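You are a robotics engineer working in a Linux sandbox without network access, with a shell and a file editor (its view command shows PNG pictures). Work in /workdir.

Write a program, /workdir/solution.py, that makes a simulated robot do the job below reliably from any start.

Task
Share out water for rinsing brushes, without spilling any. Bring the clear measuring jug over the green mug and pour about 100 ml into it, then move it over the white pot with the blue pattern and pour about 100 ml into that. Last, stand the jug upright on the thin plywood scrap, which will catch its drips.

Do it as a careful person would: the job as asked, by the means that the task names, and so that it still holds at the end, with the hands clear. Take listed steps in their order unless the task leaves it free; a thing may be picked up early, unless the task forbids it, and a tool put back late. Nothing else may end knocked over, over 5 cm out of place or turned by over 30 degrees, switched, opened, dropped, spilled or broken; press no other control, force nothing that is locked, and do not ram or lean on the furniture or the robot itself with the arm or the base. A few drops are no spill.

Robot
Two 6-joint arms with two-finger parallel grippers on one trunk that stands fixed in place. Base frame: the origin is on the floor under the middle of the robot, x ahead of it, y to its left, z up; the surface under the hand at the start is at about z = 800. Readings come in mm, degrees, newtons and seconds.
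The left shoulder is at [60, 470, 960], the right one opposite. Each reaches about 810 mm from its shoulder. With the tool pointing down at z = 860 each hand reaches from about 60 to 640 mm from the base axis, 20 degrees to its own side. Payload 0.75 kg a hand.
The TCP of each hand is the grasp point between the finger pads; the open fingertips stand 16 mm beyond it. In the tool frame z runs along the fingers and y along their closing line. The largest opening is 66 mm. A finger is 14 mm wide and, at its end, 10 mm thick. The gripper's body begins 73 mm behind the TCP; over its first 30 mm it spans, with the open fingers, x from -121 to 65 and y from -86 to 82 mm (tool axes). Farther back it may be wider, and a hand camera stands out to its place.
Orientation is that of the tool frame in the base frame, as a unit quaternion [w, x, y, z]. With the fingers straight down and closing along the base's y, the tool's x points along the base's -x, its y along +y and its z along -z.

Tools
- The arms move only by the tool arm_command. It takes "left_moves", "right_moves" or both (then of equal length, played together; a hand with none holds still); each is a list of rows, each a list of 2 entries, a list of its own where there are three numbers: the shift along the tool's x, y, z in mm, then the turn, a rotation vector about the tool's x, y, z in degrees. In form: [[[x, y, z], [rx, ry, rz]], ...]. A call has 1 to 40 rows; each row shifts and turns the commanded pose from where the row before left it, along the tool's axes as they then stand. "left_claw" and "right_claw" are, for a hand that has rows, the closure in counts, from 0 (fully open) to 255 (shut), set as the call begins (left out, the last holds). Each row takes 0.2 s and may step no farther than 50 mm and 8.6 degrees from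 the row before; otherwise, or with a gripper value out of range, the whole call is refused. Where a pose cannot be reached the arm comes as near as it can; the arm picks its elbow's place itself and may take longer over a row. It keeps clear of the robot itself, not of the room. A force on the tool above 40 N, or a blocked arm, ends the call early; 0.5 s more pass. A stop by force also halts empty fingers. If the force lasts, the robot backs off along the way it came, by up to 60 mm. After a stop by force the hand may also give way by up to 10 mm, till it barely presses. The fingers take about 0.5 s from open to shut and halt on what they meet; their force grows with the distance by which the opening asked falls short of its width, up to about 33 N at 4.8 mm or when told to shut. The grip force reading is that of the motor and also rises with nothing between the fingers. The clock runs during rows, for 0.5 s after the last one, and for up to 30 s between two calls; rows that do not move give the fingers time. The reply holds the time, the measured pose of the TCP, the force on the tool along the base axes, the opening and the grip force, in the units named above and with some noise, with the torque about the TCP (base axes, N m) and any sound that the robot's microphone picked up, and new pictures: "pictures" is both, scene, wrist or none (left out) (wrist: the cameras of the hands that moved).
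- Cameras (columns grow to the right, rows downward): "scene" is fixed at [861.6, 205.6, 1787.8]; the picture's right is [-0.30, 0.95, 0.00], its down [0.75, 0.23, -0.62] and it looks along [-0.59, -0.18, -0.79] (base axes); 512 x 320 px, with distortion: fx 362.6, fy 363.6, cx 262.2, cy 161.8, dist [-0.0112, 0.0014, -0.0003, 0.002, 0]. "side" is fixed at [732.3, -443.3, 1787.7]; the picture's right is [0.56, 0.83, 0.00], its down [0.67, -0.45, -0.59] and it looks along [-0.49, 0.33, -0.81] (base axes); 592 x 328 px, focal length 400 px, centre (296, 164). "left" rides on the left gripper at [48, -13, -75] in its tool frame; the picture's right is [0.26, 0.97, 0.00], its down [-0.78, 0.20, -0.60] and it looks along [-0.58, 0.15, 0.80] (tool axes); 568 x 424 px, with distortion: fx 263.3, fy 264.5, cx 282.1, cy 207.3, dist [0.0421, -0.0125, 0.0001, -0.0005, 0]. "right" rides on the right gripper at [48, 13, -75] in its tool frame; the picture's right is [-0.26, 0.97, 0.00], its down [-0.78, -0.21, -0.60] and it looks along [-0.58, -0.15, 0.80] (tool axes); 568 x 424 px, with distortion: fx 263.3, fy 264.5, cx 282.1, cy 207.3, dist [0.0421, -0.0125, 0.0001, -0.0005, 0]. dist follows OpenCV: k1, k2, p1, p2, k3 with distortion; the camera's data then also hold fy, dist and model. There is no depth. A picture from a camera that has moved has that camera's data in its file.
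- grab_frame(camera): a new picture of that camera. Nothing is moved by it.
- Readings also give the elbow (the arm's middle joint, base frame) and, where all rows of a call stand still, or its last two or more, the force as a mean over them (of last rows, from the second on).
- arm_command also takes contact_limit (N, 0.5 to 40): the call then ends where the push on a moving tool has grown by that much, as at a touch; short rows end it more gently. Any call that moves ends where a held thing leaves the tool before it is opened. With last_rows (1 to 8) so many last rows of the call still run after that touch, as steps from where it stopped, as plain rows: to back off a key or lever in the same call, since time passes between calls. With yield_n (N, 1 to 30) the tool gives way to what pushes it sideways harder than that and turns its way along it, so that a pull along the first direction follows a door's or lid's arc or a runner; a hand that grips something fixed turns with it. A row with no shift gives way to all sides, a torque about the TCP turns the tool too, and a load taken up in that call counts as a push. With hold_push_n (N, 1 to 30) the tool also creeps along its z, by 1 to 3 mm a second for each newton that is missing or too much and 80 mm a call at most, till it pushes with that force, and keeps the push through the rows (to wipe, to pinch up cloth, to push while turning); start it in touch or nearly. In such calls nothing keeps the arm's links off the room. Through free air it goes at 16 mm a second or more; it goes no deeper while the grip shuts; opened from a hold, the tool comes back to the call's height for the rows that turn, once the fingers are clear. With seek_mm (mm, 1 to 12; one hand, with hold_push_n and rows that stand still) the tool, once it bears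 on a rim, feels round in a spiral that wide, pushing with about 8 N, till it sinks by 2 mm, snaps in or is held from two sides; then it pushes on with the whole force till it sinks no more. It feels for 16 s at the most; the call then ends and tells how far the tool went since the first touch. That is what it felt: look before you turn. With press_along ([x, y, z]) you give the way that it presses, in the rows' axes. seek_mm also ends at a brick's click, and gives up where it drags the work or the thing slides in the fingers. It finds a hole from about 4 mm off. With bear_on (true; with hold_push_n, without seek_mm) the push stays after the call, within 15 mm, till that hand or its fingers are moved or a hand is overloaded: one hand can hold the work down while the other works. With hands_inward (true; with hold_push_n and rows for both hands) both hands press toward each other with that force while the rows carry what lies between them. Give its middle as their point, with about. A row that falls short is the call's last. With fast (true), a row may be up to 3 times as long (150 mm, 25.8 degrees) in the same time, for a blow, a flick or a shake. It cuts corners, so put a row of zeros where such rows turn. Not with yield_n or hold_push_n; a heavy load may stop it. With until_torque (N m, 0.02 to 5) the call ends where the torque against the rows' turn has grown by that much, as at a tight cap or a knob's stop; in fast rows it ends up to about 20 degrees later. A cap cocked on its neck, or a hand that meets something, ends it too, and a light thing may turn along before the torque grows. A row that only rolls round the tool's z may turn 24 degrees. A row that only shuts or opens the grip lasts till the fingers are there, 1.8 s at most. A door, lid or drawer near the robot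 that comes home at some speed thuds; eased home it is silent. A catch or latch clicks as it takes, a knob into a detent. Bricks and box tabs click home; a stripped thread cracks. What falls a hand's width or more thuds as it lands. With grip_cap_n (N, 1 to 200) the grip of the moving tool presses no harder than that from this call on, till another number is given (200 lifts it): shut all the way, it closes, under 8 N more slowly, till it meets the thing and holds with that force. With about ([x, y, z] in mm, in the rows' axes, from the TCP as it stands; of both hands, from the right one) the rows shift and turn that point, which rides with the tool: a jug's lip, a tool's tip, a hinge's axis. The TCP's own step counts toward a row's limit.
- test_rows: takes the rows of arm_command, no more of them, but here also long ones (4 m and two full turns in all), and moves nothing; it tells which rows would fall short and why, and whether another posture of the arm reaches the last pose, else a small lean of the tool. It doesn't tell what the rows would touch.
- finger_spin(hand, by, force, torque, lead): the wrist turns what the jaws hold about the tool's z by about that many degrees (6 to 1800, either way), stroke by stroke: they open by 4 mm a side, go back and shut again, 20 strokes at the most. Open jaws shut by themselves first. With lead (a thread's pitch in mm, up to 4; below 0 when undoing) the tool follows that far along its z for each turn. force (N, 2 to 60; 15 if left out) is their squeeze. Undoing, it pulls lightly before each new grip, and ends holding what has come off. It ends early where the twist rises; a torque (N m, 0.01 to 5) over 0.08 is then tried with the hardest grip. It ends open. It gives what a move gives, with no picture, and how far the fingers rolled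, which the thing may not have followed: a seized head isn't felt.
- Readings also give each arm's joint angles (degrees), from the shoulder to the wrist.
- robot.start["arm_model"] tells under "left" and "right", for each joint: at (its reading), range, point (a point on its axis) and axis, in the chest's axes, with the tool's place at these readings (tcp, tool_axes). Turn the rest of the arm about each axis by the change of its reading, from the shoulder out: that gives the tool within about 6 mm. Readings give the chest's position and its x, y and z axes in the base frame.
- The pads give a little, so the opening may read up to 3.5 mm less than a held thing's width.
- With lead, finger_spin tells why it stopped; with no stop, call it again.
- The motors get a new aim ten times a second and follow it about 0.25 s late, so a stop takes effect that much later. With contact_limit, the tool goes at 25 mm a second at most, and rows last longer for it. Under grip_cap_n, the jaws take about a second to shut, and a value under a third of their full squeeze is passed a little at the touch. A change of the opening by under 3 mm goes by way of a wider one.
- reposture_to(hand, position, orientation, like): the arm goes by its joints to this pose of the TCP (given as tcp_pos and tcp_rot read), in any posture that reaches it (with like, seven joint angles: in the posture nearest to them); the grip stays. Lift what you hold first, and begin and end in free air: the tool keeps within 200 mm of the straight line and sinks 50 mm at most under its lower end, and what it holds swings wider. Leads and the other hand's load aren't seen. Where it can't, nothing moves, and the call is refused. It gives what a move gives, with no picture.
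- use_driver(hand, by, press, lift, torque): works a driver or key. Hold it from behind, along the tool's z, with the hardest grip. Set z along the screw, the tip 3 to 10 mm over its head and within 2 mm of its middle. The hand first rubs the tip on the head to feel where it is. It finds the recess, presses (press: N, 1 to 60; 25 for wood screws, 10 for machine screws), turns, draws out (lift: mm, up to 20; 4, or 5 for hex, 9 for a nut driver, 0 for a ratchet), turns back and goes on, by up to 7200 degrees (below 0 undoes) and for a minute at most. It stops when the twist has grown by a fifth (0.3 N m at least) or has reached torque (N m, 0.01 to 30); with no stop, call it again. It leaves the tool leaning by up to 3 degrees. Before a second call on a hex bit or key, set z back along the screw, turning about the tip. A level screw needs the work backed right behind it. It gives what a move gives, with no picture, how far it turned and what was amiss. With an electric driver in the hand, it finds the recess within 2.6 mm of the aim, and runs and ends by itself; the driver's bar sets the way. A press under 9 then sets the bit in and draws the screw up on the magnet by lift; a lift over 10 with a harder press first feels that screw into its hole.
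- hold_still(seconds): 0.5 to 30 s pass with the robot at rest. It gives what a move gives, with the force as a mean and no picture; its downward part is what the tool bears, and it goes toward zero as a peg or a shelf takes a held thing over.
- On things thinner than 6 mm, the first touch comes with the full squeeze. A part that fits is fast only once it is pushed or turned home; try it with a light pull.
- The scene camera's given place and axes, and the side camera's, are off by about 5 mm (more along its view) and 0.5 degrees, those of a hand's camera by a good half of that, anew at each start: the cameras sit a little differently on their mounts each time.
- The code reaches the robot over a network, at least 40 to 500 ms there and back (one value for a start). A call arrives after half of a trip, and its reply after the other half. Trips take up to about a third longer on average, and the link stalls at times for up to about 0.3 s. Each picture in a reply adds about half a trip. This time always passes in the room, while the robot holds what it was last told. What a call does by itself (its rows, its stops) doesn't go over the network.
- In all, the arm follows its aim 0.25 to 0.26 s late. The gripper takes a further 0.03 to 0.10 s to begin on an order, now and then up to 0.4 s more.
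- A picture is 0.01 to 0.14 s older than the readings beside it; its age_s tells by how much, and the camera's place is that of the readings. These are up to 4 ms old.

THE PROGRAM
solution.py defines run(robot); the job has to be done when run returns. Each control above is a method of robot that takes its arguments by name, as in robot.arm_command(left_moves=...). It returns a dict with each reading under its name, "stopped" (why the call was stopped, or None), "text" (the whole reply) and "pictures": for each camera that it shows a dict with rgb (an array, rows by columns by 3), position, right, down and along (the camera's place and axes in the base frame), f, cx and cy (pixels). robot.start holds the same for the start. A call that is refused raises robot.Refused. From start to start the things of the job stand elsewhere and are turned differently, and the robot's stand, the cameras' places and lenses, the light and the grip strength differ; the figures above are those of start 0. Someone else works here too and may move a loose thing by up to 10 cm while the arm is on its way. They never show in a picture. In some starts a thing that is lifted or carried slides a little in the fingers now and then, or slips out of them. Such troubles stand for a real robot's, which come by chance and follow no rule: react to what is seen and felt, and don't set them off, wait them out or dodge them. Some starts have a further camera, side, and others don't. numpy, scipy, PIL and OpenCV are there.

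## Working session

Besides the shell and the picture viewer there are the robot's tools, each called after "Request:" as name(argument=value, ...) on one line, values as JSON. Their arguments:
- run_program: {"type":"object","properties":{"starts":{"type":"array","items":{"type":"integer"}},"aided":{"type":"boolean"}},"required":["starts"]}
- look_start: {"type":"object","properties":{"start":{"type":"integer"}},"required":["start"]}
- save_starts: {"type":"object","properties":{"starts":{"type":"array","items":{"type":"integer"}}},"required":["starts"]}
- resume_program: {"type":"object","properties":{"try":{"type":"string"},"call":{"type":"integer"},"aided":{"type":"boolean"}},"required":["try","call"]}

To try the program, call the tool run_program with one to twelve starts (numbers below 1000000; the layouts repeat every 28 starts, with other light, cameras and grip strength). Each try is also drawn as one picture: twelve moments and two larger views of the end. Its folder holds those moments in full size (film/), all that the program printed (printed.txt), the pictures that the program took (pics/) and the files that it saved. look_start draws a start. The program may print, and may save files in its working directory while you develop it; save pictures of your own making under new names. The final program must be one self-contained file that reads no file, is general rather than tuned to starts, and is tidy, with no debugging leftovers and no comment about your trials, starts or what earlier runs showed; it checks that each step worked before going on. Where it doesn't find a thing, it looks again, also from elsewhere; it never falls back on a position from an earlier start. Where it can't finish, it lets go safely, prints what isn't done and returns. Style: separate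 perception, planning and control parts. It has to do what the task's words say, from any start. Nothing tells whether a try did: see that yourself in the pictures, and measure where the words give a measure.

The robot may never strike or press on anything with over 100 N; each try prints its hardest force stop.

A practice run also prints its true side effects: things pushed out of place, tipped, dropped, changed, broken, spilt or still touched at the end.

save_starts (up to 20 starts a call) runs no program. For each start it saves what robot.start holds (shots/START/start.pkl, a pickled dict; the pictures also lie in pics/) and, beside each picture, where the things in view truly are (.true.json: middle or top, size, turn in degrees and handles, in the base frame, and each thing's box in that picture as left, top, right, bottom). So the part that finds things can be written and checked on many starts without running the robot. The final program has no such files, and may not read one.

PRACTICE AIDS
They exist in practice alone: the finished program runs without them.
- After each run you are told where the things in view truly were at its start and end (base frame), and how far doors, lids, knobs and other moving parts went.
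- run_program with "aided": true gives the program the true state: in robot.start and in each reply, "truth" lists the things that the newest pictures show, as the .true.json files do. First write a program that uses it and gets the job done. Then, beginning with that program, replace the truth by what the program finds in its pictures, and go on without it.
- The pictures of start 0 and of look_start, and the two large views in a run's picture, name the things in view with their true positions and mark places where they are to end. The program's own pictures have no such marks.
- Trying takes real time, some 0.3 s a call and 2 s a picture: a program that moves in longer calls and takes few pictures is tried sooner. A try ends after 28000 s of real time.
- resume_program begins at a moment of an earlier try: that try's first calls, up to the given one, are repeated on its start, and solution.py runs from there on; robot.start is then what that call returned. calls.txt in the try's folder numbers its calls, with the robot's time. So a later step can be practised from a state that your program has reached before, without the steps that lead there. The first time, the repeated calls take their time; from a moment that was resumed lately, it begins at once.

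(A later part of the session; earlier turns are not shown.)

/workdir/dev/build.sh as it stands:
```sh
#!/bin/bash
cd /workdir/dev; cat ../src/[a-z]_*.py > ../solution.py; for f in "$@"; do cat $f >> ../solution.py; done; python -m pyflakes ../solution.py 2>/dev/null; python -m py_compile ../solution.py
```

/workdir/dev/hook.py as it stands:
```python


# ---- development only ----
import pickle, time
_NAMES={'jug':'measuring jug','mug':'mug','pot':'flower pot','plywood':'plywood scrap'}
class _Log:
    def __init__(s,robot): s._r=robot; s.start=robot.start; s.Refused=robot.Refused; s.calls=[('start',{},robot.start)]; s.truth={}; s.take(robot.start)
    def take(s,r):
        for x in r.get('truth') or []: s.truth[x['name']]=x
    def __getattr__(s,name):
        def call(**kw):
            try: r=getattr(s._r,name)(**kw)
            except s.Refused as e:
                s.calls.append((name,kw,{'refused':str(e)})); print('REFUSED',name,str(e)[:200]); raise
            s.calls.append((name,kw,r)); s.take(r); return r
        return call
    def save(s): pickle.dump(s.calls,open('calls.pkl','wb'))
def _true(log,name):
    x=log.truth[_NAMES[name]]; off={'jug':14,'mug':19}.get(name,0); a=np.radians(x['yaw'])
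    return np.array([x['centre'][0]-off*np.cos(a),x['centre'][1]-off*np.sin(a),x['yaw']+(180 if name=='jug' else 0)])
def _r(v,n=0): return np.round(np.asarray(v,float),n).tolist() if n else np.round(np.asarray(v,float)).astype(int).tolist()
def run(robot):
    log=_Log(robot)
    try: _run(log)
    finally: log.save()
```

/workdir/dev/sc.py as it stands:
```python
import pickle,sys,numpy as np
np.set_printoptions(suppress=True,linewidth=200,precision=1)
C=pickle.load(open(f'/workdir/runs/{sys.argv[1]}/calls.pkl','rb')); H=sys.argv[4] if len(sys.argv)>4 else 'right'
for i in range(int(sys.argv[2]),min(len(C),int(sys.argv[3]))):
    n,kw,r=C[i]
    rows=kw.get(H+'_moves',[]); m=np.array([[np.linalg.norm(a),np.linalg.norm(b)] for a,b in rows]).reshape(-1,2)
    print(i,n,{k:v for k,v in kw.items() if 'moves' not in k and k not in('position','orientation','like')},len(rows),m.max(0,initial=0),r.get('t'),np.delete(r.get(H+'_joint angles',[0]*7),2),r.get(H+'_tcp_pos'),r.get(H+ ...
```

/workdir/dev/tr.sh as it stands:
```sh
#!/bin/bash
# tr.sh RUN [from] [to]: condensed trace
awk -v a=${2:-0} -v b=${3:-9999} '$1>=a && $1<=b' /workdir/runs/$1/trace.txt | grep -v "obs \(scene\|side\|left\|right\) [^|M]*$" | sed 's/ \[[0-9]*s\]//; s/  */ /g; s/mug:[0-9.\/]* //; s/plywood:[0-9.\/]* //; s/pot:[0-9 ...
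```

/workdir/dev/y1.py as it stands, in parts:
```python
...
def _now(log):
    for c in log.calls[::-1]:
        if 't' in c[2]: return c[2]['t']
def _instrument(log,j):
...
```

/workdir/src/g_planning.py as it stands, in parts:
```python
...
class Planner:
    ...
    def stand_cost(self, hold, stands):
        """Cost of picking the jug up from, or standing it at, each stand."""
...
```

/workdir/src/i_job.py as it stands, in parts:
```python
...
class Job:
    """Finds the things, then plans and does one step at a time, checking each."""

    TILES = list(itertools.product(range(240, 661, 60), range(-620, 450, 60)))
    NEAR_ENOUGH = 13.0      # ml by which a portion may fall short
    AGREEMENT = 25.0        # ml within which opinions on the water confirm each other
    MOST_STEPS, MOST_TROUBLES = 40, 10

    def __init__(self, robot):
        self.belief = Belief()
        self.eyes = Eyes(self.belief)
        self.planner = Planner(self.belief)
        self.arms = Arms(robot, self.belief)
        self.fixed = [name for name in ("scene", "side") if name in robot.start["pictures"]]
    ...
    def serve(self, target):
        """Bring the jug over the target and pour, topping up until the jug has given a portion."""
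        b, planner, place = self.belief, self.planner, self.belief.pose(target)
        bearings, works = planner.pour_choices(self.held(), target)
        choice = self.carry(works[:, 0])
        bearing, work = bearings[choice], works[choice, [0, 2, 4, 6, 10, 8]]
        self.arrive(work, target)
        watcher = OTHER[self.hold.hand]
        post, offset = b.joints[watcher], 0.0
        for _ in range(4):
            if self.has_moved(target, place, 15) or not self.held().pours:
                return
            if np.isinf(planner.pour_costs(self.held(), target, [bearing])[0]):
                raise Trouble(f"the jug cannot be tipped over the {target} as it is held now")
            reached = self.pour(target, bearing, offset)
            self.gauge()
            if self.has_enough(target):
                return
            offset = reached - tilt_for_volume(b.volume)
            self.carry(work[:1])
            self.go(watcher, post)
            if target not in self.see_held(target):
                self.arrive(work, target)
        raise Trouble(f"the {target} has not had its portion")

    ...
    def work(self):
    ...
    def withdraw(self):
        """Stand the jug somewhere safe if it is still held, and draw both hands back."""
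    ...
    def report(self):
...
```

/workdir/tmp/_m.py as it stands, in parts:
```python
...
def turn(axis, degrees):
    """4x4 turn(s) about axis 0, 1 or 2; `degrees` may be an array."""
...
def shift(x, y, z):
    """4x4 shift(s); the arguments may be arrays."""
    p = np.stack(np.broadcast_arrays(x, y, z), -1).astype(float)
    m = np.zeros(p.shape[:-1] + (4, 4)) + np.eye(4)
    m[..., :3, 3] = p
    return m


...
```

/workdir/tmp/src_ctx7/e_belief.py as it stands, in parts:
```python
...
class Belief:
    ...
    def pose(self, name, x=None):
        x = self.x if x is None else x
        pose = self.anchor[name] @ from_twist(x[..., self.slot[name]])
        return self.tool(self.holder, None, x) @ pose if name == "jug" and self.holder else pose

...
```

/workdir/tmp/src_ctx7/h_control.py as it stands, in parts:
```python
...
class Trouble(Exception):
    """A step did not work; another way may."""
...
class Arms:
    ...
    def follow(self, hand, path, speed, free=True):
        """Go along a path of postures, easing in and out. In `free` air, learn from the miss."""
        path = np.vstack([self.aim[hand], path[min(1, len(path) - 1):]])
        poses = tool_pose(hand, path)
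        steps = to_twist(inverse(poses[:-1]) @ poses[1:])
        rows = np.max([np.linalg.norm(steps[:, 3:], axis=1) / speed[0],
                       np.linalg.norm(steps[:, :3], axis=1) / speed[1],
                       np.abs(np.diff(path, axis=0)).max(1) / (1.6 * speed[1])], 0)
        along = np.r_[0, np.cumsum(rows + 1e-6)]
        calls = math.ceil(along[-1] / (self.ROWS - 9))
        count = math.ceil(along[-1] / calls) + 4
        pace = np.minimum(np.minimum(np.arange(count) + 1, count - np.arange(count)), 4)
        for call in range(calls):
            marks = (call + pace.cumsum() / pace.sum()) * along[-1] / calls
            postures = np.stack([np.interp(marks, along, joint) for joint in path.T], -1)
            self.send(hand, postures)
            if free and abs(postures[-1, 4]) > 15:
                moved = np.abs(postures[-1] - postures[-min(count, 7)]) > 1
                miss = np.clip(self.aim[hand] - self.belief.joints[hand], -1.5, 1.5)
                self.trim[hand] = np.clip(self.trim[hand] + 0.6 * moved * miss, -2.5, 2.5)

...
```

```bash
cd /workdir; dev/tr.sh 035_start81 55 125; cd dev; python sc.py 035_start81 62 92
```

```text
 56 obs side jug:0.95/102 | lean 0.9 true 1 err [1, -1, 0] slid [1, 0, 1, 0, 1, 1]
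 57 t= 140 pour(mug,90,0.0) -> 64.4 vol=205 poured={'mug': 99, 'pot': 0}
 57 t= 140 tip(mug,90,0,52.1,[22,4.0])
 58 t= 147 take_aim(mug,90,52.1) slide=[0, 0, 3, 0, -1, 1] w=9.6
 60 obs side jug:0.79/83 | lean 51.8 true 53 err [2, 0, -1] slid [0, 0, 0, 0, -1, 0]
 61 t= 148 tip(mug,90,52.1,56.1,[8,1.8])
 62 t= 152 tip(mug,90,56.1,63.4,[3,0.7])
 66 obs side jug:0.67/89 | lean 63.2 true 64 err [2, 1, -2] slid [-1, 0, 0, 0, 0, 1]
 67 t= 161 tip(mug,90,63.4,64.4,[3,0.7])
 71 obs side jug:0.72/89 | lean 64.4 true 65 err [2, 1, -1] slid [0, 0, 0, 0, 0, 1]
 72 t= 170 tip(mug,90,64.4,52.1,[22,4.0])
 74 t= 176 upright(a(21, 6))
 77 t= 184 gauge() vol=169 poured={'mug': 135, 'pot': 0}
 77 obs left jug:0.71/94 | lean 1.3 true 0 err [0, -3, 0] slid [1, 1, 0, 0, 3, 1]
 77 water 168
 78 t= 185 carry(a(14, 6)) -> 0
 82 t= 200 post(left,[jug],f) -> True
 83 obs left jug:0.76/108 | lean 0.7 true 1 err [0, -2, -1] slid [1, 0, 1, 0, -2, 0]
 83 water 170
 84 t= 206 next_leg([pot],[[318.7,-192.0]],rHw-1#held,f) -> Leg(rHw-1#held,['pot'],[412, 146, 806, 105],plywood)
 84 t= 206 serve(pot) slide=[1, -1, 3, -2, -2, -2] w=9.2
 84 t= 206 carry(a(7, 6)) -> 0
 86 t= 220 arrive(a(6, 6),pot)
 86 t= 220 post(left,[jug,pot],f,a(6, 6)) -> True
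 90 obs side jug:0.9/84 | lean 0.6 true 0 err [2, 0, 0] slid [0, -1, 0, 2, 0, -2]
 91 t= 232 pour(pot,50,0.0) -> 75.2 vol=72 poured={'mug': 135, 'pot': 97}
 91 t= 232 tip(pot,50,0,60.9,[22,4.0])
 92 t= 239 take_aim(pot,50,60.9) slide=[1, 0, 3, 1, 0, 0] w=9.5
 94 obs side jug:0.78/69 | lean 61.2 true 61 err [2, 0, -2] slid [0, 0, 0, 0, 0, -1]
 95 t= 240 tip(pot,50,60.9,64.9,[8,1.8])
 96 t= 244 tip(pot,50,64.9,74.5,[3,0.7])
 100 obs side jug:0.78/76 | lean 74.4 true 75 err [2, 0, -2] slid [0, 0, -1, 0, 1, 0]
 101 t= 254 tip(pot,50,74.5,75.5,[3,0.7])
 105 obs side jug:0.81/77 | lean 75.2 true 76 err [2, 0, -1] slid [0, 0, 0, -1, 0, 0]
 106 t= 264 tip(pot,50,75.5,60.9,[22,4.0])
 108 t= 270 upright(a(21, 6))
 111 t= 279 gauge() vol=69 poured={'mug': 135, 'pot': 101}
 111 t= 279 carry(a(14, 6)) -> 0
 114 t= 296 post(left,[jug],f) -> True
 115 obs left jug:0.74/97 | lean 1.9 true 2 err [3, 2, 2] slid [0, -1, 1, -3, -3, -2]
 115 water 65
 116 t= 302 next_leg([],[[318.7,-192.0]],rHw-1#held,f) -> Leg(rHw-1#held,[],[431, 145, 806, 90],plywood)
 116 t= 302 set_down([431, 145, 806, 90])
 116 t= 302 carry(a(6, 6)) -> 0
 118 t= 315 arrive(a(6, 6),plywood,mug,pot,plywood)
 118 t= 315 post(left,[jug,plywood],f,a(6, 6)) -> True
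 119 obs left jug:0.87/39 MISSED pot
 121 obs side jug:0.93/90 | lean 0.4 true 0 err [1, 0, 1] slid [1, 0, 0, -7, 3, -1]
 122 t= 321 lower([431, 145, 806, 90],plywood)
 125 obs side jug:0.95/89 | lean 0.6 true 0 err [1, 1, 1] slid [0, 0, 0, 0, -1, 0]
62 arm_command {} 17 [2.  0.6] 156.3 [  58.1   25.5   90.7   88.8  -73.9 -126.1] [488.9, -143.4, 1051.8] [-9.5, -16.0, -3.3] 9.6  
63 hold_still {'seconds': 3.0} 0 [0. 0.] 160.0 [  58.2   25.6   90.5   88.7  -73.9 -126.1] [489.2, -142.8, 1052.0] [-6.2, -12.1, -2.3] 9.6  
64 arm_command {'pictures': 'wrist'} 0 [0. 0.] 160.9 [  58.2   25.6   90.5   88.7  -74.  -126.1] [489.2, -142.6, 1052.1] [-6.3, -12.1, -2.1] 9.6  
65 grab_frame {'camera': 'scene'} 0 [0. 0.] None [0 0 0 0 0 0] None None None  
66 grab_frame {'camera': 'side'} 0 [0. 0.] None [0 0 0 0 0 0] None None None  
67 arm_command {} 8 [1.  0.4] 164.8 [  58.2   25.7   90.1   88.9  -73.8 -128.2] [489.6, -141.3, 1053.3] [-10.0, -14.8, -3.5] 9.5  
68 hold_still {'seconds': 3.0} 0 [0. 0.] 168.6 [  58.2   25.8   89.9   88.9  -73.8 -128.2] [489.7, -140.3, 1053.8] [-7.9, -11.4, -2.5] 9.5  
69 arm_command {'pictures': 'wrist'} 0 [0. 0.] 169.5 [  58.2   25.8   89.8   88.9  -73.8 -128.2] [489.8, -140.2, 1053.8] [-6.7, -10.6, -2.7] 9.5  
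70 grab_frame {'camera': 'scene'} 0 [0. 0.] None [0 0 0 0 0 0] None None None  
71 grab_frame {'camera': 'side'} 0 [0. 0.] None [0 0 0 0 0 0] None None None  
72 arm_command {} 10 [9.7 2.6] 173.9 [  55.6   21.9   97.2   89.6  -67.2 -114.5] [492.9, -163.1, 1034.0] [10.6, 17.2, -7.9] 9.5  
73 hold_still {'seconds': 1.0} 0 [0. 0.] 175.6 [  55.6   21.8   97.2   89.7  -67.2 -114.5] [492.8, -163.5, 1034.0] [10.7, 16.4, -8.6] 9.5  
74 arm_command {} 20 [16.2  3.7] 180.4 [ 44.1   6.6 118.5  78.4 -39.3 -55.4] [490.9, -224.6, 1010.6] [-0.7, 2.5, 3.1] 9.5  
75 arm_command {} 6 [1.  0.4] 182.3 [ 44.1   6.7 118.7  78.2 -39.2 -55.4] [490.8, -225.3, 1008.2] [1.1, 1.0, 2.1] 9.5  
76 hold_still {'seconds': 1.0} 0 [0. 0.] 184.0 [ 44.1   6.8 118.8  78.3 -39.2 -55.4] [490.5, -225.4, 1007.1] [-1.4, 0.1, 1.1] 9.5  
77 arm_command {'pictures': 'wrist'} 0 [0. 0.] 185.0 [ 44.    6.8 118.8  78.3 -39.2 -55.4] [490.5, -225.5, 1006.8] [-2.4, -0.1, 1.8] 9.5  
78 arm_command {} 0 [0. 0.] 190.3 [ 44.    6.9 118.9  78.3 -39.1 -55.4] [490.2, -225.9, 1005.3] [-2.0, -0.9, 0.9] 9.5  
79 reposture_to {'hand': 'left'} 0 [0. 0.] 191.7 [ 44.    6.9 119.   78.3 -39.1 -55.4] [490.2, -226.0, 1004.9] [-2.8, -1.2, 0.4] 9.5  
80 arm_command {} 0 [0. 0.] 196.6 [ 44.    7.  119.   78.3 -39.1 -55.4] [490.1, -226.1, 1003.8] [-2.9, -1.9, -0.8] 9.6  
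81 arm_command {} 15 [19.9  2.3] 200.4 [ 64.2   4.2 115.8  86.4 -38.9 -66.2] [381.1, -92.1, 1033.9] [-5.0, -16.0, -3.8] 9.6  
82 arm_command {} 0 [0. 0.] 205.6 [ 64.3   4.3 115.6  86.4 -38.9 -66.2] [381.4, -91.4, 1035.1] [-3.7, -10.7, -2.6] 9.6  
83 arm_command {'pictures': 'wrist'} 0 [0. 0.] 206.5 [ 64.3   4.3 115.5  86.4 -38.9 -66.2] [381.5, -91.3, 1035.2] [-3.2, -9.9, -2.1] 9.6  
84 arm_command {} 0 [0. 0.] 213.1 [ 64.3   4.4 115.4  86.4 -39.  -66.2] [381.7, -90.5, 1035.1] [-2.3, -6.3, -2.1] 9.6  
85 arm_command {} 33 [20.8  2.4] 220.5 [-10.3 -29.6 147.4  80.5 -26.5 -66.5] [372.7, -616.4, 1039.9] [16.5, 0.1, -2.1] 9.6  
86 arm_command {} 0 [0. 0.] 226.1 [-10.3 -29.7 147.7  80.5 -26.5 -66.5] [371.4, -616.0, 1038.6] [11.9, -1.0, -3.9] 9.6  
87 arm_command {} 0 [0. 0.] 231.4 [-10.3 -29.8 147.8  80.5 -26.5 -66.5] [370.9, -615.9, 1038.4] [8.6, -0.8, -4.3] 9.6  
88 arm_command {'pictures': 'wrist'} 0 [0. 0.] 232.4 [-10.3 -29.9 147.8  80.5 -26.5 -66.5] [370.9, -615.9, 1038.4] [8.5, -0.8, -4.7] 9.6  
89 grab_frame {'camera': 'scene'} 0 [0. 0.] None [0 0 0 0 0 0] None None None  
90 grab_frame {'camera': 'side'} 0 [0. 0.] None [0 0 0 0 0 0] None None None  
91 arm_command {} 22 [13.9  4.4] 239.2 [  18.5   -8.   132.5   86.7  -74.1 -114.7] [420.3, -551.5, 1073.5] [-10.1, -6.3, -1.6] 9.5  
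```

```bash
cd /workdir; python - <<'E'
def sub(f,a,b):
    s=open('src/'+f).read(); assert s.count(a)==1,(f,a,s.count(a)); open('src/'+f,'w').write(s.replace(a,b))
sub('h_control.py','''        path = np.vstack([self.aim[hand], path[min(1, len(path) - 1):]])
''','''        if np.isnan(path).any():
            raise Trouble(f"the {hand} arm cannot reach that far")
        path = np.vstack([self.aim[hand], path[min(1, len(path) - 1):]])
''')
sub('i_job.py','''        post, offset = b.joints[watcher], 0.0
''','''        post, offset = b.joints[watcher], -self.CAUTION
''')
sub('i_job.py','''    AGREEMENT = 25.0 ''','''    CAUTION = 0.3           # degrees less tilt at first: too little can be topped up, too much cannot
    AGREEMENT = 25.0 ''')
E
cat > dev/y2.py <<'E'
def _run(log):
    log.start['pictures'].pop('side',None)
    j=Job(log); _instrument(log,j); b=j.belief
    r=np.random.default_rng(int(log.start['pictures']['scene']['rgb'].sum()))
    name,where=[('jug','sight_jug'),('jug','draw_near'),('mug','serve'),('plywood','set_down'),('jug','draw_near')][r.integers(5)]
    f=getattr(j,where); done=[]
    def g(*a):
        if not done and (where!='set_down' or a[0][2,3]>801):
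            done.append(1); p=b.pose(name); R={'jug':75,'mug':55,'pot':85,'plywood':80}
            for _ in range(200):
                an=r.uniform(0,6.3); d=r.uniform(40,100)*np.array([np.cos(an),np.sin(an)]); xy=p[:2,3]+d
                if xy[0]>280 and all(math.dist(xy,b.pose(o)[:2,3])>R[name]+R[o]+5 for o in R if o!=name): break
            b.anchor[name]=shift(*d,0)@b.anchor[name]@turn(2,r.uniform(-15,15))
            print('DBG shifted',name,where,_r(d),'call',len(log.calls))
            if where!='sight_jug': return False if where=='draw_near' and np.isinf(j.planner.stand_cost(a[0],b.pose('jug')[None])[0]) else (f(shift(*d,0)@a[0]) if where=='set_down' else f(*a))
        return f(*a)
    setattr(j,where,g)
    try:
        try: j.work()
        except Lost as reason: print(f"Stopping, because {reason}.")
        j.withdraw(); j.report()
    finally:
        pickle.dump(_SHOTS,open('shots.pkl','wb')); open('trace.txt','w').write('\n'.join(_TRACE)+'\n')
        print('DBG t',_now(log),'calls',len(log.calls),'cpu',round(time.process_time()))
E
dev/build.sh hook.py y2.py
```

```text
(no output)
```

Request:
run_program(starts=[89,77,84,85,86,88,91,92], aided=true)

```text
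start 89: the program crashed; ended at 2 s after 2 calls; force stops 0; side effects: none; picture: runs/036_start89/film.png
truly, at the start (base frame, mm): measuring jug middle [446.0, -126.0, 872.0], turned -68.0 degrees; mug middle [428.0, 132.0, 847.0], turned 92.0 degrees; flower pot middle [298.0, -395.0, 863.0], turned 77.0 degrees; plywood scrap middle [274.0, 67.0, 803.0], turned 86.0 degrees; spray bottle middle [540.0, 639.0, 935.0], turned -80.0 degrees; sponge middle [550.0, 465.0, 816.0]; sanding block middle [550.0, 360.0, 815.0], turned -172.0 degrees
truly, at the end (base frame, mm): measuring jug middle [446.0, -126.0, 872.0], turned -68.0 degrees; mug middle [428.0, 132.0, 847.0], turned 92.0 degrees; flower pot middle [298.0, -395.0, 863.0], turned 77.0 degrees; plywood scrap middle [274.0, 67.0, 803.0], turned 86.0 degrees; spray bottle middle [540.0, 639.0, 935.0], turned -80.0 degrees; sponge middle [550.0, 465.0, 816.0]; sanding block middle [550.0, 360.0, 815.0], turned -172.0 degrees
Traceback (most recent call last):
  File "solution.py", line 2161, in run
    try: _run(log)
         ~~~~^^^^^
  File "solution.py", line 2165, in _run
    j=Job(log); _instrument(log,j); b=j.belief
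                ^^^^^^^^^^^
NameError: name '_instrument' is not defined

start 77: the program crashed; ended at 2 s after 2 calls; force stops 0; side effects: none; picture: runs/036_start77/film.png
truly, at the start (base frame, mm): measuring jug middle [437.0, -132.0, 872.0], turned -143.0 degrees; mug middle [449.0, 128.0, 847.0], turned 169.0 degrees; flower pot middle [422.0, -367.0, 863.0], turned 138.0 degrees; plywood scrap middle [302.0, 170.0, 803.0], turned -90.0 degrees
truly, at the end (base frame, mm): measuring jug middle [437.0, -132.0, 872.0], turned -143.0 degrees; mug middle [449.0, 128.0, 847.0], turned 169.0 degrees; flower pot middle [422.0, -367.0, 863.0], turned 138.0 degrees; plywood scrap middle [302.0, 170.0, 803.0], turned -90.0 degrees
Traceback (most recent call last):
  File "solution.py", line 2161, in run
    try: _run(log)
         ~~~~^^^^^
  File "solution.py", line 2165, in _run
    j=Job(log); _instrument(log,j); b=j.belief
                ^^^^^^^^^^^
NameError: name '_instrument' is not defined

start 84: the program crashed; ended at 2 s after 2 calls; force stops 0; side effects: none; picture: runs/036_start84/film.png
truly, at the start (base frame, mm): measuring jug middle [461.0, -144.0, 872.0], turned -28.0 degrees; mug middle [299.0, -4.0, 847.0], turned 93.0 degrees; flower pot middle [378.0, -413.0, 863.0], turned -159.0 degrees; plywood scrap middle [312.0, 184.0, 803.0], turned 150.0 degrees; spray bottle middle [516.0, 665.0, 935.0], turned -80.0 degrees; sponge middle [526.0, 490.0, 816.0]; sanding block middle [526.0, 385.0, 815.0], turned -172.0 degrees
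truly, at the end (base frame, mm): measuring jug middle [461.0, -144.0, 872.0], turned -28.0 degrees; mug middle [299.0, -4.0, 847.0], turned 93.0 degrees; flower pot middle [378.0, -413.0, 863.0], turned -159.0 degrees; plywood scrap middle [312.0, 184.0, 803.0], turned 150.0 degrees; spray bottle middle [516.0, 665.0, 935.0], turned -80.0 degrees; sponge middle [526.0, 490.0, 816.0]; sanding block middle [526.0, 385.0, 815.0], turned -172.0 degrees
Traceback (most recent call last):
  File "solution.py", line 2161, in run
    try: _run(log)
         ~~~~^^^^^
  File "solution.py", line 2165, in _run
    j=Job(log); _instrument(log,j); b=j.belief
                ^^^^^^^^^^^
NameError: name '_instrument' is not defined

start 85: the program crashed; ended at 2 s after 2 calls; force stops 0; side effects: none; picture: runs/036_start85/film.png
truly, at the start (base frame, mm): measuring jug middle [456.0, -185.0, 872.0], turned 104.0 degrees; mug middle [504.0, 59.0, 847.0], turned -69.0 degrees; flower pot middle [416.0, -515.0, 863.0], turned 177.0 degrees; plywood scrap middle [336.0, 112.0, 803.0], turned 89.0 degrees; spray bottle trigger middle [583.0, 666.0, 1025.0], turned to -0.0 degrees (shut 0.0, open 20.0); spray bottle middle [590.0, 630.0, 935.0], turned -80.0 degrees
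truly, at the end (base frame, mm): measuring jug middle [456.0, -185.0, 872.0], turned 104.0 degrees; mug middle [504.0, 59.0, 847.0], turned -69.0 degrees; flower pot middle [416.0, -515.0, 863.0], turned 177.0 degrees; plywood scrap middle [336.0, 112.0, 803.0], turned 89.0 degrees; spray bottle trigger middle [583.0, 666.0, 1025.0], turned to -0.0 degrees (shut 0.0, open 20.0); spray bottle middle [590.0, 630.0, 935.0], turned -80.0 degrees
truly, parts that move: spray bottle trigger turns from 0 (shut) to 20 (open) degrees: -0 at the start, -0 to -0 on the way, -0 at the end
Traceback (most recent call last):
  File "solution.py", line 2161, in run
    try: _run(log)
         ~~~~^^^^^
  File "solution.py", line 2165, in _run
    j=Job(log); _instrument(log,j); b=j.belief
                ^^^^^^^^^^^
NameError: name '_instrument' is not defined

start 86: the program crashed; ended at 2 s after 2 calls; force stops 0; side effects: none; picture: runs/036_start86/film.png
truly, at the start (base frame, mm): measuring jug middle [462.0, -87.0, 872.0], turned 121.0 degrees; mug middle [421.0, 134.0, 847.0], turned -80.0 degrees; flower pot middle [377.0, -433.0, 863.0], turned 90.0 degrees; plywood scrap middle [298.0, 170.0, 803.0], turned -90.0 degrees
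truly, at the end (base frame, mm): measuring jug middle [462.0, -87.0, 872.0], turned 121.0 degrees; mug middle [421.0, 134.0, 847.0], turned -80.0 degrees; flower pot middle [377.0, -433.0, 863.0], turned 90.0 degrees; plywood scrap middle [298.0, 170.0, 803.0], turned -90.0 degrees
Traceback (most recent call last):
  File "solution.py", line 2161, in run
    try: _run(log)
         ~~~~^^^^^
  File "solution.py", line 2165, in _run
    j=Job(log); _instrument(log,j); b=j.belief
                ^^^^^^^^^^^
NameError: name '_instrument' is not defined

start 88: the program crashed; ended at 2 s after 2 calls; force stops 0; side effects: none; picture: runs/036_start88/film.png
truly, at the start (base frame, mm): measuring jug middle [452.0, -61.0, 872.0], turned 163.0 degrees; mug middle [435.0, 120.0, 847.0], turned -77.0 degrees; flower pot middle [514.0, -278.0, 863.0], turned -146.0 degrees; plywood scrap middle [386.0, 325.0, 803.0], turned 30.0 degrees
truly, at the end (base frame, mm): measuring jug middle [452.0, -61.0, 872.0], turned 163.0 degrees; mug middle [435.0, 120.0, 847.0], turned -77.0 degrees; flower pot middle [514.0, -278.0, 863.0], turned -146.0 degrees; plywood scrap middle [386.0, 325.0, 803.0], turned 30.0 degrees
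Traceback (most recent call last):
  File "solution.py", line 2161, in run
    try: _run(log)
         ~~~~^^^^^
  File "solution.py", line 2165, in _run
    j=Job(log); _instrument(log,j); b=j.belief
                ^^^^^^^^^^^
NameError: name '_instrument' is not defined

start 91: the program crashed; ended at 2 s after 2 calls; force stops 0; side effects: none; picture: runs/036_start91/film.png
truly, at the start (base frame, mm): measuring jug middle [336.0, -74.0, 872.0], turned 148.0 degrees; mug middle [364.0, 106.0, 847.0], turned -98.0 degrees; flower pot middle [483.0, -357.0, 863.0], turned 147.0 degrees; plywood scrap middle [398.0, 290.0, 803.0], turned -45.0 degrees
truly, at the end (base frame, mm): measuring jug middle [336.0, -74.0, 872.0], turned 148.0 degrees; mug middle [364.0, 106.0, 847.0], turned -98.0 degrees; flower pot middle [483.0, -357.0, 863.0], turned 147.0 degrees; plywood scrap middle [398.0, 290.0, 803.0], turned -45.0 degrees
Traceback (most recent call last):
  File "solution.py", line 2161, in run
    try: _run(log)
         ~~~~^^^^^
  File "solution.py", line 2165, in _run
    j=Job(log); _instrument(log,j); b=j.belief
                ^^^^^^^^^^^
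NameError: name '_instrument' is not defined

start 92: the program crashed; ended at 2 s after 2 calls; force stops 0; side effects: none; picture: runs/036_start92/film.png
truly, at the start (base frame, mm): measuring jug middle [444.0, -99.0, 872.0], turned -141.0 degrees; mug middle [496.0, 207.0, 847.0], turned -153.0 degrees; flower pot middle [464.0, -382.0, 863.0], turned -158.0 degrees; plywood scrap middle [310.0, 145.0, 803.0], turned -75.0 degrees
truly, at the end (base frame, mm): measuring jug middle [444.0, -99.0, 872.0], turned -141.0 degrees; mug middle [496.0, 207.0, 847.0], turned -153.0 degrees; flower pot middle [464.0, -382.0, 863.0], turned -158.0 degrees; plywood scrap middle [310.0, 145.0, 803.0], turned -75.0 degrees
Traceback (most recent call last):
  File "solution.py", line 2161, in run
    try: _run(log)
         ~~~~^^^^^
  File "solution.py", line 2165, in _run
    j=Job(log); _instrument(log,j); b=j.belief
                ^^^^^^^^^^^
NameError: name '_instrument' is not defined
```

```bash
cd /workdir; dev/build.sh hook.py y1.py y2.py; python -m pyflakes solution.py; echo ok
```

```text
ok
python3.13: No module named pyflakes
```

Request:
run_program(starts=[89,77,84,85,86,88,91,92], aided=true)

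```text
start 89: the program ran to its end; ended at 449 s after 170 calls; force stops 0; side effects: none; picture: runs/037_start89/film.png
truly, at the start (base frame, mm): measuring jug middle [446.0, -126.0, 872.0], turned -68.0 degrees; mug middle [428.0, 132.0, 847.0], turned 92.0 degrees; flower pot middle [298.0, -395.0, 863.0], turned 77.0 degrees; plywood scrap middle [274.0, 67.0, 803.0], turned 86.0 degrees; spray bottle middle [540.0, 639.0, 935.0], turned -80.0 degrees; sponge middle [550.0, 465.0, 816.0]; sanding block middle [550.0, 360.0, 815.0], turned -172.0 degrees
truly, at the end (base frame, mm): measuring jug middle [281.0, 56.0, 878.0], turned -60.0 degrees; mug middle [428.0, 132.0, 847.0], turned 92.0 degrees; flower pot middle [298.0, -395.0, 863.0], turned 77.0 degrees; plywood scrap middle [274.0, 67.0, 803.0], turned 86.0 degrees
truly, parts that move: measuring tape slides from 0 (shut) to 50 (open) mm: 50 at the start, 44 to 50 on the way, 50 at the end; measuring tape hook slides from 0 (shut) to 50 (open) mm: 50 at the start, 50 to 50 on the way, 50 at the end
DBG shifted jug draw_near [-50, -29] call 32
The mug has had about 90 ml.
The pot has had about 92 ml.
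The jug stands on the plywood.
DBG t 449.1 calls 171 cpu 41

start 77: the program ran to its end; ended at 427 s after 160 calls; force stops 0; side effects: none; picture: runs/037_start77/film.png
truly, at the start (base frame, mm): measuring jug middle [437.0, -132.0, 872.0], turned -143.0 degrees; mug middle [449.0, 128.0, 847.0], turned 169.0 degrees; flower pot middle [422.0, -367.0, 863.0], turned 138.0 degrees; plywood scrap middle [302.0, 170.0, 803.0], turned -90.0 degrees
truly, at the end (base frame, mm): measuring jug middle [314.0, 156.0, 878.0], turned -60.0 degrees; mug middle [449.0, 128.0, 847.0], turned 169.0 degrees; flower pot middle [422.0, -367.0, 863.0], turned 138.0 degrees; plywood scrap middle [302.0, 170.0, 803.0], turned -90.0 degrees
truly, parts that move: measuring tape slides from 0 (shut) to 50 (open) mm: 50 at the start, 44 to 50 on the way, 50 at the end; measuring tape hook slides from 0 (shut) to 50 (open) mm: 50 at the start, 50 to 50 on the way, 50 at the end
DBG shifted jug sight_jug [-10, 74] call 26
The mug has had about 113 ml.
The pot has had about 105 ml.
The jug stands on the plywood.
DBG t 426.4 calls 161 cpu 38

start 84: the program ran to its end; ended at 556 s after 185 calls; force stops 0; side effects: none; picture: runs/037_start84/film.png
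truly, at the start (base frame, mm): measuring jug middle [461.0, -144.0, 872.0], turned -28.0 degrees; mug middle [299.0, -4.0, 847.0], turned 93.0 degrees; flower pot middle [378.0, -413.0, 863.0], turned -159.0 degrees; plywood scrap middle [312.0, 184.0, 803.0], turned 150.0 degrees; spray bottle middle [516.0, 665.0, 935.0], turned -80.0 degrees; sponge middle [526.0, 490.0, 816.0]; sanding block middle [526.0, 385.0, 815.0], turned -172.0 degrees
truly, at the end (base frame, mm): measuring jug middle [340.0, 175.0, 878.0], turned -15.0 degrees; mug middle [299.0, -4.0, 847.0], turned 93.0 degrees; flower pot middle [378.0, -413.0, 863.0], turned -159.0 degrees; plywood scrap middle [312.0, 184.0, 803.0], turned 150.0 degrees; spray bottle middle [516.0, 665.0, 935.0], turned -80.0 degrees
truly, parts that move: spray bottle trigger turns from 0 (shut) to 20 (open) degrees: -0 at the start, -0 to -0 on the way, -0 at the end; measuring tape hook slides from 0 (shut) to 50 (open) mm: 50 at the start, 50 to 50 on the way, 50 at the end; measuring tape slides from 0 (shut) to 50 (open) mm: 50 at the start, 44 to 50 on the way, 50 at the end; tape release button slides from 0 (shut) to 3 (open) mm: -0 at the start, -0 to -0 on the way, -0 at the end
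DBG shifted jug draw_near [-69, -64] call 30
Trying again, because the jug could not be seen well enough to grasp it.
The mug has had about 94 ml.
The pot has had about 102 ml.
The jug stands on the plywood.
DBG t 555.8 calls 186 cpu 41

start 85: the program ran to its end; ended at 324 s after 118 calls; force stops 0; side effects: none; picture: runs/037_start85/film.png
truly, at the start (base frame, mm): measuring jug middle [456.0, -185.0, 872.0], turned 104.0 degrees; mug middle [504.0, 59.0, 847.0], turned -69.0 degrees; flower pot middle [416.0, -515.0, 863.0], turned 177.0 degrees; plywood scrap middle [336.0, 112.0, 803.0], turned 89.0 degrees; spray bottle trigger middle [583.0, 666.0, 1025.0], turned to -0.0 degrees (shut 0.0, open 20.0); spray bottle middle [590.0, 630.0, 935.0], turned -80.0 degrees
truly, at the end (base frame, mm): measuring jug middle [326.0, 105.0, 878.0], turned -151.0 degrees; mug middle [504.0, 59.0, 847.0], turned -69.0 degrees; flower pot middle [416.0, -515.0, 863.0], turned 177.0 degrees; plywood scrap middle [336.0, 112.0, 803.0], turned 89.0 degrees
truly, parts that move: spray bottle trigger turns from 0 (shut) to 20 (open) degrees: -0 at the start, -0 to -0 on the way, -0 at the end; measuring tape hook slides from 0 (shut) to 50 (open) mm: 50 at the start, 50 to 50 on the way, 50 at the end; measuring tape slides from 0 (shut) to 50 (open) mm: 50 at the start, 44 to 50 on the way, 50 at the end
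DBG shifted jug sight_jug [-84, 40] call 26
The mug has had about 97 ml.
The pot has had about 99 ml.
The jug stands on the plywood.
DBG t 323.6 calls 119 cpu 28

start 86: the program ran to its end; ended at 411 s after 135 calls; force stops 0; side effects: none; picture: runs/037_start86/film.png
truly, at the start (base frame, mm): measuring jug middle [462.0, -87.0, 872.0], turned 121.0 degrees; mug middle [421.0, 134.0, 847.0], turned -80.0 degrees; flower pot middle [377.0, -433.0, 863.0], turned 90.0 degrees; plywood scrap middle [298.0, 170.0, 803.0], turned -90.0 degrees
truly, at the end (base frame, mm): measuring jug middle [284.0, 162.0, 878.0], turned -151.0 degrees; mug middle [421.0, 134.0, 847.0], turned -80.0 degrees; flower pot middle [377.0, -433.0, 863.0], turned 90.0 degrees; plywood scrap middle [298.0, 170.0, 803.0], turned -90.0 degrees
truly, parts that move: measuring tape slides from 0 (shut) to 50 (open) mm: 50 at the start, 44 to 50 on the way, 50 at the end; measuring tape hook slides from 0 (shut) to 50 (open) mm: 50 at the start, 50 to 50 on the way, 50 at the end; spray bottle trigger turns from 0 (shut) to 20 (open) degrees: -0 at the start, -0 to -0 on the way, -0 at the end
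DBG shifted jug draw_near [40, -64] call 30
The mug has had about 101 ml.
The pot has had about 99 ml.
The jug stands on the plywood.
DBG t 411.0 calls 136 cpu 36

start 88: the program ran to its end; ended at 480 s after 174 calls; force stops 0; side effects: none; picture: runs/037_start88/film.png
truly, at the start (base frame, mm): measuring jug middle [452.0, -61.0, 872.0], turned 163.0 degrees; mug middle [435.0, 120.0, 847.0], turned -77.0 degrees; flower pot middle [514.0, -278.0, 863.0], turned -146.0 degrees; plywood scrap middle [386.0, 325.0, 803.0], turned 30.0 degrees
truly, at the end (base frame, mm): measuring jug middle [402.0, 322.0, 878.0], turned -16.0 degrees; mug middle [435.0, 120.0, 847.0], turned -77.0 degrees; flower pot middle [514.0, -278.0, 863.0], turned -146.0 degrees; plywood scrap middle [386.0, 325.0, 803.0], turned 30.0 degrees
truly, parts that move: measuring tape slides from 0 (shut) to 50 (open) mm: 50 at the start, 44 to 50 on the way, 50 at the end; measuring tape hook slides from 0 (shut) to 50 (open) mm: 50 at the start, 50 to 50 on the way, 50 at the end; tape release button slides from 0 (shut) to 3 (open) mm: -0 at the start, -0 to -0 on the way, -0 at the end
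DBG shifted jug draw_near [59, 62] call 30
The mug has had about 93 ml.
The pot has had about 113 ml.
The jug stands on the plywood.
DBG t 480.1 calls 175 cpu 30

start 91: the program ran to its end; ended at 481 s after 181 calls; force stops 0; side effects: none; picture: runs/037_start91/film.png
truly, at the start (base frame, mm): measuring jug middle [336.0, -74.0, 872.0], turned 148.0 degrees; mug middle [364.0, 106.0, 847.0], turned -98.0 degrees; flower pot middle [483.0, -357.0, 863.0], turned 147.0 degrees; plywood scrap middle [398.0, 290.0, 803.0], turned -45.0 degrees
truly, at the end (base frame, mm): measuring jug middle [388.0, 287.0, 878.0], turned -179.0 degrees; mug middle [364.0, 106.0, 847.0], turned -98.0 degrees; flower pot middle [483.0, -357.0, 863.0], turned 147.0 degrees; plywood scrap middle [398.0, 290.0, 803.0], turned -45.0 degrees
truly, parts that move: measuring tape hook slides from 0 (shut) to 50 (open) mm: 50 at the start, 50 to 50 on the way, 50 at the end; measuring tape slides from 0 (shut) to 50 (open) mm: 50 at the start, 44 to 50 on the way, 50 at the end
DBG shifted jug draw_near [13, -80] call 30
The mug has had about 93 ml.
The pot has had about 105 ml.
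The jug stands on the plywood.
DBG t 480.6 calls 182 cpu 36

start 92: the program ran to its end; ended at 489 s after 197 calls; force stops 0; side effects: none; picture: runs/037_start92/film.png
truly, at the start (base frame, mm): measuring jug middle [444.0, -99.0, 872.0], turned -141.0 degrees; mug middle [496.0, 207.0, 847.0], turned -153.0 degrees; flower pot middle [464.0, -382.0, 863.0], turned -158.0 degrees; plywood scrap middle [310.0, 145.0, 803.0], turned -75.0 degrees
truly, at the end (base frame, mm): measuring jug middle [299.0, 140.0, 878.0], turned -165.0 degrees; mug middle [496.0, 207.0, 847.0], turned -153.0 degrees; flower pot middle [464.0, -382.0, 863.0], turned -158.0 degrees; plywood scrap middle [310.0, 145.0, 803.0], turned -75.0 degrees
truly, parts that move: measuring tape slides from 0 (shut) to 50 (open) mm: 50 at the start, 0 to 50 on the way, 50 at the end; measuring tape hook slides from 0 (shut) to 50 (open) mm: 50 at the start, 50 to 50 on the way, 50 at the end
DBG shifted jug draw_near [57, 4] call 28
The mug has had about 99 ml.
The pot has had about 94 ml.
The jug stands on the plywood.
DBG t 489.4 calls 198 cpu 43
```

```bash
cd /workdir; sed -i "s/name,where=\[.*\]\[r.integers(5)\]/name,where=[('mug','serve'),('mug','pour'),('plywood','set_down'),('pot','serve')][r.integers(4)]/; s/if not done and (where!='set_down' or a\[0\]\[2,3\]>801):/if not done and (a[0][2,3]>801 if where=='set_down' else a[0]==name):/" dev/y2.py; grep -n "name,where\|if not done" dev/y2.py; dev/build.sh hook.py y1.py y2.py; dev/tr.sh 037_start84 24 70
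```

```text
5:    name,where=[('mug','serve'),('mug','pour'),('plywood','set_down'),('pot','serve')][r.integers(4)]
8:        if not done and (a[0][2,3]>801 if where=='set_down' else a[0]==name):
14:            print('DBG shifted',name,where,_r(d),'call',len(log.calls))
 24 water 302
 25 t= 68 post(right,[jug],f) -> True
 26 water 302
 27 t= 72 next_leg([mug,pot],[[443.6,-134.3]],None,f) -> Leg(rHw1#24,['mug', 'pot'],[304, 188, 806, 165],plywood)
 27 t= 72 pick_up(rHw1#24)
 27 t= 72 sight_jug(rHw1#24) -> True
 27 t= 72 post(right,[jug],f) -> True
 30 t= 81 next_leg([mug,pot],[[374.8,-198.8]],None,f) -> Leg(rRw1#36-nopour,[],[375, -199, 800, -60],spot)
 30 t= 81 pick_up(rRw1#36-nopour) !! Trouble: the jug could not be seen well enough to grasp it
 30 t= 81 sight_jug(rRw1#36-nopour) !! Trouble: the jug could not be seen well enough to grasp it
 30 t= 81 post(right,[jug],f) -> True
 31 obs right MISSED jug
 32 t= 89 post(right,[jug],f) -> True
 33 obs right MISSED jug
 34 t= 94 post(right,[jug],f) -> True
 35 obs right MISSED jug
 36 t= 99 post(right,[jug],f) -> True
 37 obs right MISSED jug
 38 t= 104 post(right,[jug],f) -> True
 39 obs right MISSED jug
 40 t= 110 inspect(jug) -> True
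 40 t= 110 post(right,[jug],f) -> True
 41 obs right MISSED jug
 42 t= 115 post(right,[jug],f) -> True
 44 t= 120 post(left,[jug],f) -> True
 47 t= 133 next_leg([mug,pot],[[445.0,-134.4]],None,f) -> Leg(rHw1#24,['mug', 'pot'],[304, 188, 806, 165],plywood)
 47 t= 133 pick_up(rHw1#24) slide=[-1, 0, 3, -1, -2, -2] w=9.4
 47 t= 133 sight_jug(rHw1#24) -> True
 47 t= 133 post(right,[jug],f) -> True
 50 t= 146 draw_near(rHw1#24) -> True
 58 obs right MISSED jug
 66 obs scene jug:0.95/111 | lean 0.4 true 1 err [-6, 1, -2] slid [1, 0, 0, -1, -1, 0]
 67 t= 186 next_leg([mug,pot],[[444.4,-135.0]],rHw1#held,f) -> Leg(rHw1#held,['mug', 'pot'],[304, 187, 806, 165],plywood)
 67 t= 186 serve(mug) slide=[1, -1, 4, -5, -1, -8] w=9.3
 67 t= 186 carry(a(5, 6)) -> 0
 69 t= 200 arrive(a(6, 6),mug)
 69 t= 200 post(left,[jug,mug],f,a(6, 6)) -> True
```

Request:
run_program(starts=[93,94,95,96,97,98,99,100], aided=true)

```text
start 93: the program ran to its end; ended at 482 s after 199 calls; force stops 0; side effects: spilled 2 ml, and the words allow no drop; picture: runs/038_start93/film.png
truly, at the start (base frame, mm): measuring jug middle [338.0, -114.0, 872.0], turned -151.0 degrees; mug middle [419.0, 63.0, 847.0], turned 172.0 degrees; flower pot middle [504.0, -359.0, 863.0], turned -104.0 degrees; plywood scrap middle [387.0, 242.0, 803.0], turned 152.0 degrees
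truly, at the end (base frame, mm): measuring jug middle [376.0, 243.0, 878.0], turned -179.0 degrees; mug middle [419.0, 63.0, 847.0], turned 172.0 degrees; flower pot middle [504.0, -359.0, 863.0], turned -104.0 degrees; plywood scrap middle [387.0, 242.0, 803.0], turned 152.0 degrees
truly, parts that move: measuring tape hook slides from 0 (shut) to 50 (open) mm: 50 at the start, 50 to 50 on the way, 50 at the end; measuring tape slides from 0 (shut) to 50 (open) mm: 50 at the start, 44 to 50 on the way, 50 at the end; spray bottle trigger turns from 0 (shut) to 20 (open) degrees: -0 at the start, -0 to -0 on the way, -0 at the end
Trying again, because the right arm was stopped: stopped in row 16 (right hand): the held thing left the tool; the commanded pose is now the measured one.
DBG shifted plywood set_down [-52, -17] call 173
The mug has had about 102 ml.
The pot has had about 96 ml.
The jug stands on the plywood.
DBG t 481.8 calls 200 cpu 42

start 94: the program ran to its end; ended at 514 s after 181 calls; force stops 0; side effects: none; picture: runs/038_start94/film.png
truly, at the start (base frame, mm): measuring jug middle [552.0, -117.0, 872.0], turned 164.0 degrees; mug middle [497.0, 45.0, 847.0], turned 162.0 degrees; flower pot middle [433.0, -325.0, 863.0], turned -120.0 degrees; plywood scrap middle [348.0, 159.0, 803.0], turned -91.0 degrees
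truly, at the end (base frame, mm): measuring jug middle [353.0, 145.0, 878.0], turned -75.0 degrees; mug middle [497.0, 45.0, 847.0], turned 162.0 degrees; flower pot middle [433.0, -325.0, 863.0], turned -120.0 degrees; plywood scrap middle [348.0, 159.0, 803.0], turned -91.0 degrees
truly, parts that move: measuring tape hook slides from 0 (shut) to 50 (open) mm: 50 at the start, 50 to 50 on the way, 50 at the end; measuring tape slides from 0 (shut) to 50 (open) mm: 50 at the start, 44 to 50 on the way, 50 at the end
DBG shifted pot serve [80, -12] call 126
The mug has had about 118 ml.
The pot has had about 98 ml.
The jug stands on the plywood.
DBG t 513.5 calls 182 cpu 41

start 95: the program ran to its end; ended at 347 s after 122 calls; force stops 0; side effects: none; picture: runs/038_start95/film.png
truly, at the start (base frame, mm): measuring jug middle [309.0, -61.0, 872.0], turned 100.0 degrees; mug middle [511.0, 73.0, 847.0], turned -50.0 degrees; flower pot middle [517.0, -347.0, 863.0], turned 82.0 degrees; plywood scrap middle [324.0, 154.0, 803.0], turned -65.0 degrees
truly, at the end (base frame, mm): measuring jug middle [314.0, 145.0, 878.0], turned -150.0 degrees; mug middle [511.0, 73.0, 847.0], turned -50.0 degrees; flower pot middle [517.0, -347.0, 863.0], turned 82.0 degrees; plywood scrap middle [324.0, 154.0, 803.0], turned -65.0 degrees
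truly, parts that move: measuring tape slides from 0 (shut) to 50 (open) mm: 50 at the start, 44 to 50 on the way, 50 at the end; measuring tape hook slides from 0 (shut) to 50 (open) mm: 50 at the start, 50 to 50 on the way, 50 at the end
DBG shifted mug serve [-77, -42] call 47
The mug has had about 103 ml.
The pot has had about 104 ml.
The jug stands on the plywood.
DBG t 346.8 calls 123 cpu 33

start 96: the program ran to its end; ended at 525 s after 208 calls; force stops 0; side effects: none; picture: runs/038_start96/film.png
truly, at the start (base frame, mm): measuring jug middle [520.0, -96.0, 872.0], turned -98.0 degrees; mug middle [496.0, 90.0, 847.0], turned -109.0 degrees; flower pot middle [469.0, -431.0, 863.0], turned 94.0 degrees; plywood scrap middle [350.0, 146.0, 803.0], turned 85.0 degrees
truly, at the end (base frame, mm): measuring jug middle [336.0, 143.0, 878.0], turned -166.0 degrees; mug middle [496.0, 90.0, 847.0], turned -109.0 degrees; flower pot middle [469.0, -431.0, 863.0], turned 94.0 degrees; plywood scrap middle [350.0, 146.0, 803.0], turned 85.0 degrees
truly, parts that move: measuring tape hook slides from 0 (shut) to 50 (open) mm: 50 at the start, 50 to 50 on the way, 50 at the end; measuring tape slides from 0 (shut) to 50 (open) mm: 50 at the start, 50 to 50 on the way, 50 at the end
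DBG shifted plywood set_down [-46, 35] call 182
The mug has had about 94 ml.
The pot has had about 108 ml.
The jug stands on the plywood.
DBG t 524.8 calls 209 cpu 46

start 97: the program ran to its end; ended at 530 s after 189 calls; force stops 0; side effects: none; picture: runs/038_start97/film.png
truly, at the start (base frame, mm): measuring jug middle [455.0, -69.0, 872.0], turned 79.0 degrees; mug middle [412.0, 144.0, 847.0], turned -86.0 degrees; flower pot middle [410.0, -359.0, 863.0], turned 144.0 degrees; plywood scrap middle [294.0, 170.0, 803.0], turned -90.0 degrees
truly, at the end (base frame, mm): measuring jug middle [279.0, 163.0, 878.0], turned -165.0 degrees; mug middle [412.0, 144.0, 847.0], turned -86.0 degrees; flower pot middle [410.0, -359.0, 863.0], turned 144.0 degrees; plywood scrap middle [294.0, 170.0, 803.0], turned -90.0 degrees
truly, parts that move: measuring tape hook slides from 0 (shut) to 50 (open) mm: 50 at the start, 50 to 50 on the way, 50 at the end; measuring tape slides from 0 (shut) to 50 (open) mm: 50 at the start, 50 to 50 on the way, 50 at the end; spray bottle trigger turns from 0 (shut) to 20 (open) degrees: -0 at the start, -0 to -0 on the way, -0 at the end
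DBG shifted plywood set_down [-1, 74] call 167
The mug has had about 103 ml.
The pot has had about 99 ml.
The jug stands on the plywood.
DBG t 529.8 calls 190 cpu 43

start 98: the program ran to its end; ended at 318 s after 126 calls; force stops 0; side effects: none; picture: runs/038_start98/film.png
truly, at the start (base frame, mm): measuring jug middle [327.0, -120.0, 872.0], turned 179.0 degrees; mug middle [465.0, 68.0, 847.0], turned 80.0 degrees; flower pot middle [488.0, -397.0, 863.0], turned 51.0 degrees; plywood scrap middle [341.0, 82.0, 803.0], turned -89.0 degrees; spray bottle trigger middle [583.0, 673.0, 1025.0], turned to -0.0 degrees (shut 0.0, open 20.0); spray bottle middle [590.0, 637.0, 935.0], turned -80.0 degrees
truly, at the end (base frame, mm): measuring jug middle [331.0, 75.0, 878.0], turned -150.0 degrees; mug middle [465.0, 68.0, 847.0], turned 80.0 degrees; flower pot middle [488.0, -397.0, 863.0], turned 51.0 degrees; plywood scrap middle [341.0, 82.0, 803.0], turned -89.0 degrees
truly, parts that move: spray bottle trigger turns from 0 (shut) to 20 (open) degrees: -0 at the start, -0 to -0 on the way, -0 at the end; measuring tape slides from 0 (shut) to 50 (open) mm: 50 at the start, 50 to 50 on the way, 50 at the end; measuring tape hook slides from 0 (shut) to 50 (open) mm: 50 at the start, 50 to 50 on the way, 50 at the end
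DBG shifted pot serve [58, 12] call 81
The mug has had about 97 ml.
The pot has had about 109 ml.
The jug stands on the plywood.
DBG t 317.9 calls 127 cpu 31

start 99: the program ran to its end; ended at 512 s after 173 calls; force stops 0; side effects: none; picture: runs/038_start99/film.png
truly, at the start (base frame, mm): measuring jug middle [414.0, -79.0, 872.0], turned 156.0 degrees; mug middle [456.0, 74.0, 847.0], turned -6.0 degrees; flower pot middle [549.0, -400.0, 863.0], turned -124.0 degrees; plywood scrap middle [495.0, 291.0, 803.0], turned 80.0 degrees
truly, at the end (base frame, mm): measuring jug middle [484.0, 287.0, 878.0], turned -164.0 degrees; mug middle [456.0, 74.0, 847.0], turned -6.0 degrees; flower pot middle [549.0, -400.0, 863.0], turned -124.0 degrees; plywood scrap middle [495.0, 291.0, 803.0], turned 80.0 degrees
truly, parts that move: measuring tape hook slides from 0 (shut) to 50 (open) mm: 50 at the start, 50 to 50 on the way, 50 at the end; measuring tape slides from 0 (shut) to 50 (open) mm: 50 at the start, 44 to 50 on the way, 50 at the end; tape release button slides from 0 (shut) to 3 (open) mm: -0 at the start, -0 to -0 on the way, -0 at the end
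DBG shifted pot serve [49, 22] call 71
The mug has had about 97 ml.
The pot has had about 97 ml.
The jug stands on the plywood.
DBG t 511.7 calls 174 cpu 40

start 100: the program ran to its end; ended at 560 s after 202 calls; force stops 0; side effects: none; picture: runs/038_start100/film.png
truly, at the start (base frame, mm): measuring jug middle [338.0, -43.0, 872.0], turned 77.0 degrees; mug middle [493.0, 86.0, 847.0], turned -104.0 degrees; flower pot middle [467.0, -394.0, 863.0], turned -40.0 degrees; plywood scrap middle [333.0, 205.0, 803.0], turned -83.0 degrees
truly, at the end (base frame, mm): measuring jug middle [320.0, 200.0, 878.0], turned -165.0 degrees; mug middle [493.0, 86.0, 847.0], turned -104.0 degrees; flower pot middle [467.0, -394.0, 863.0], turned -40.0 degrees; plywood scrap middle [333.0, 205.0, 803.0], turned -83.0 degrees
truly, parts that move: measuring tape slides from 0 (shut) to 50 (open) mm: 50 at the start, 44 to 50 on the way, 50 at the end; measuring tape hook slides from 0 (shut) to 50 (open) mm: 50 at the start, 50 to 50 on the way, 50 at the end; spray bottle trigger turns from 0 (shut) to 20 (open) degrees: -0 at the start, -0 to -0 on the way, -0 at the end; tape release button slides from 0 (shut) to 3 (open) mm: -0 at the start, -0 to -0 on the way, -0 at the end
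DBG shifted mug pour [91, 3] call 52
Trying again, because the jug's lip was not seen over the mug.
The mug has had about 93 ml.
The pot has had about 102 ml.
The jug stands on the plywood.
DBG t 559.5 calls 203 cpu 46
```

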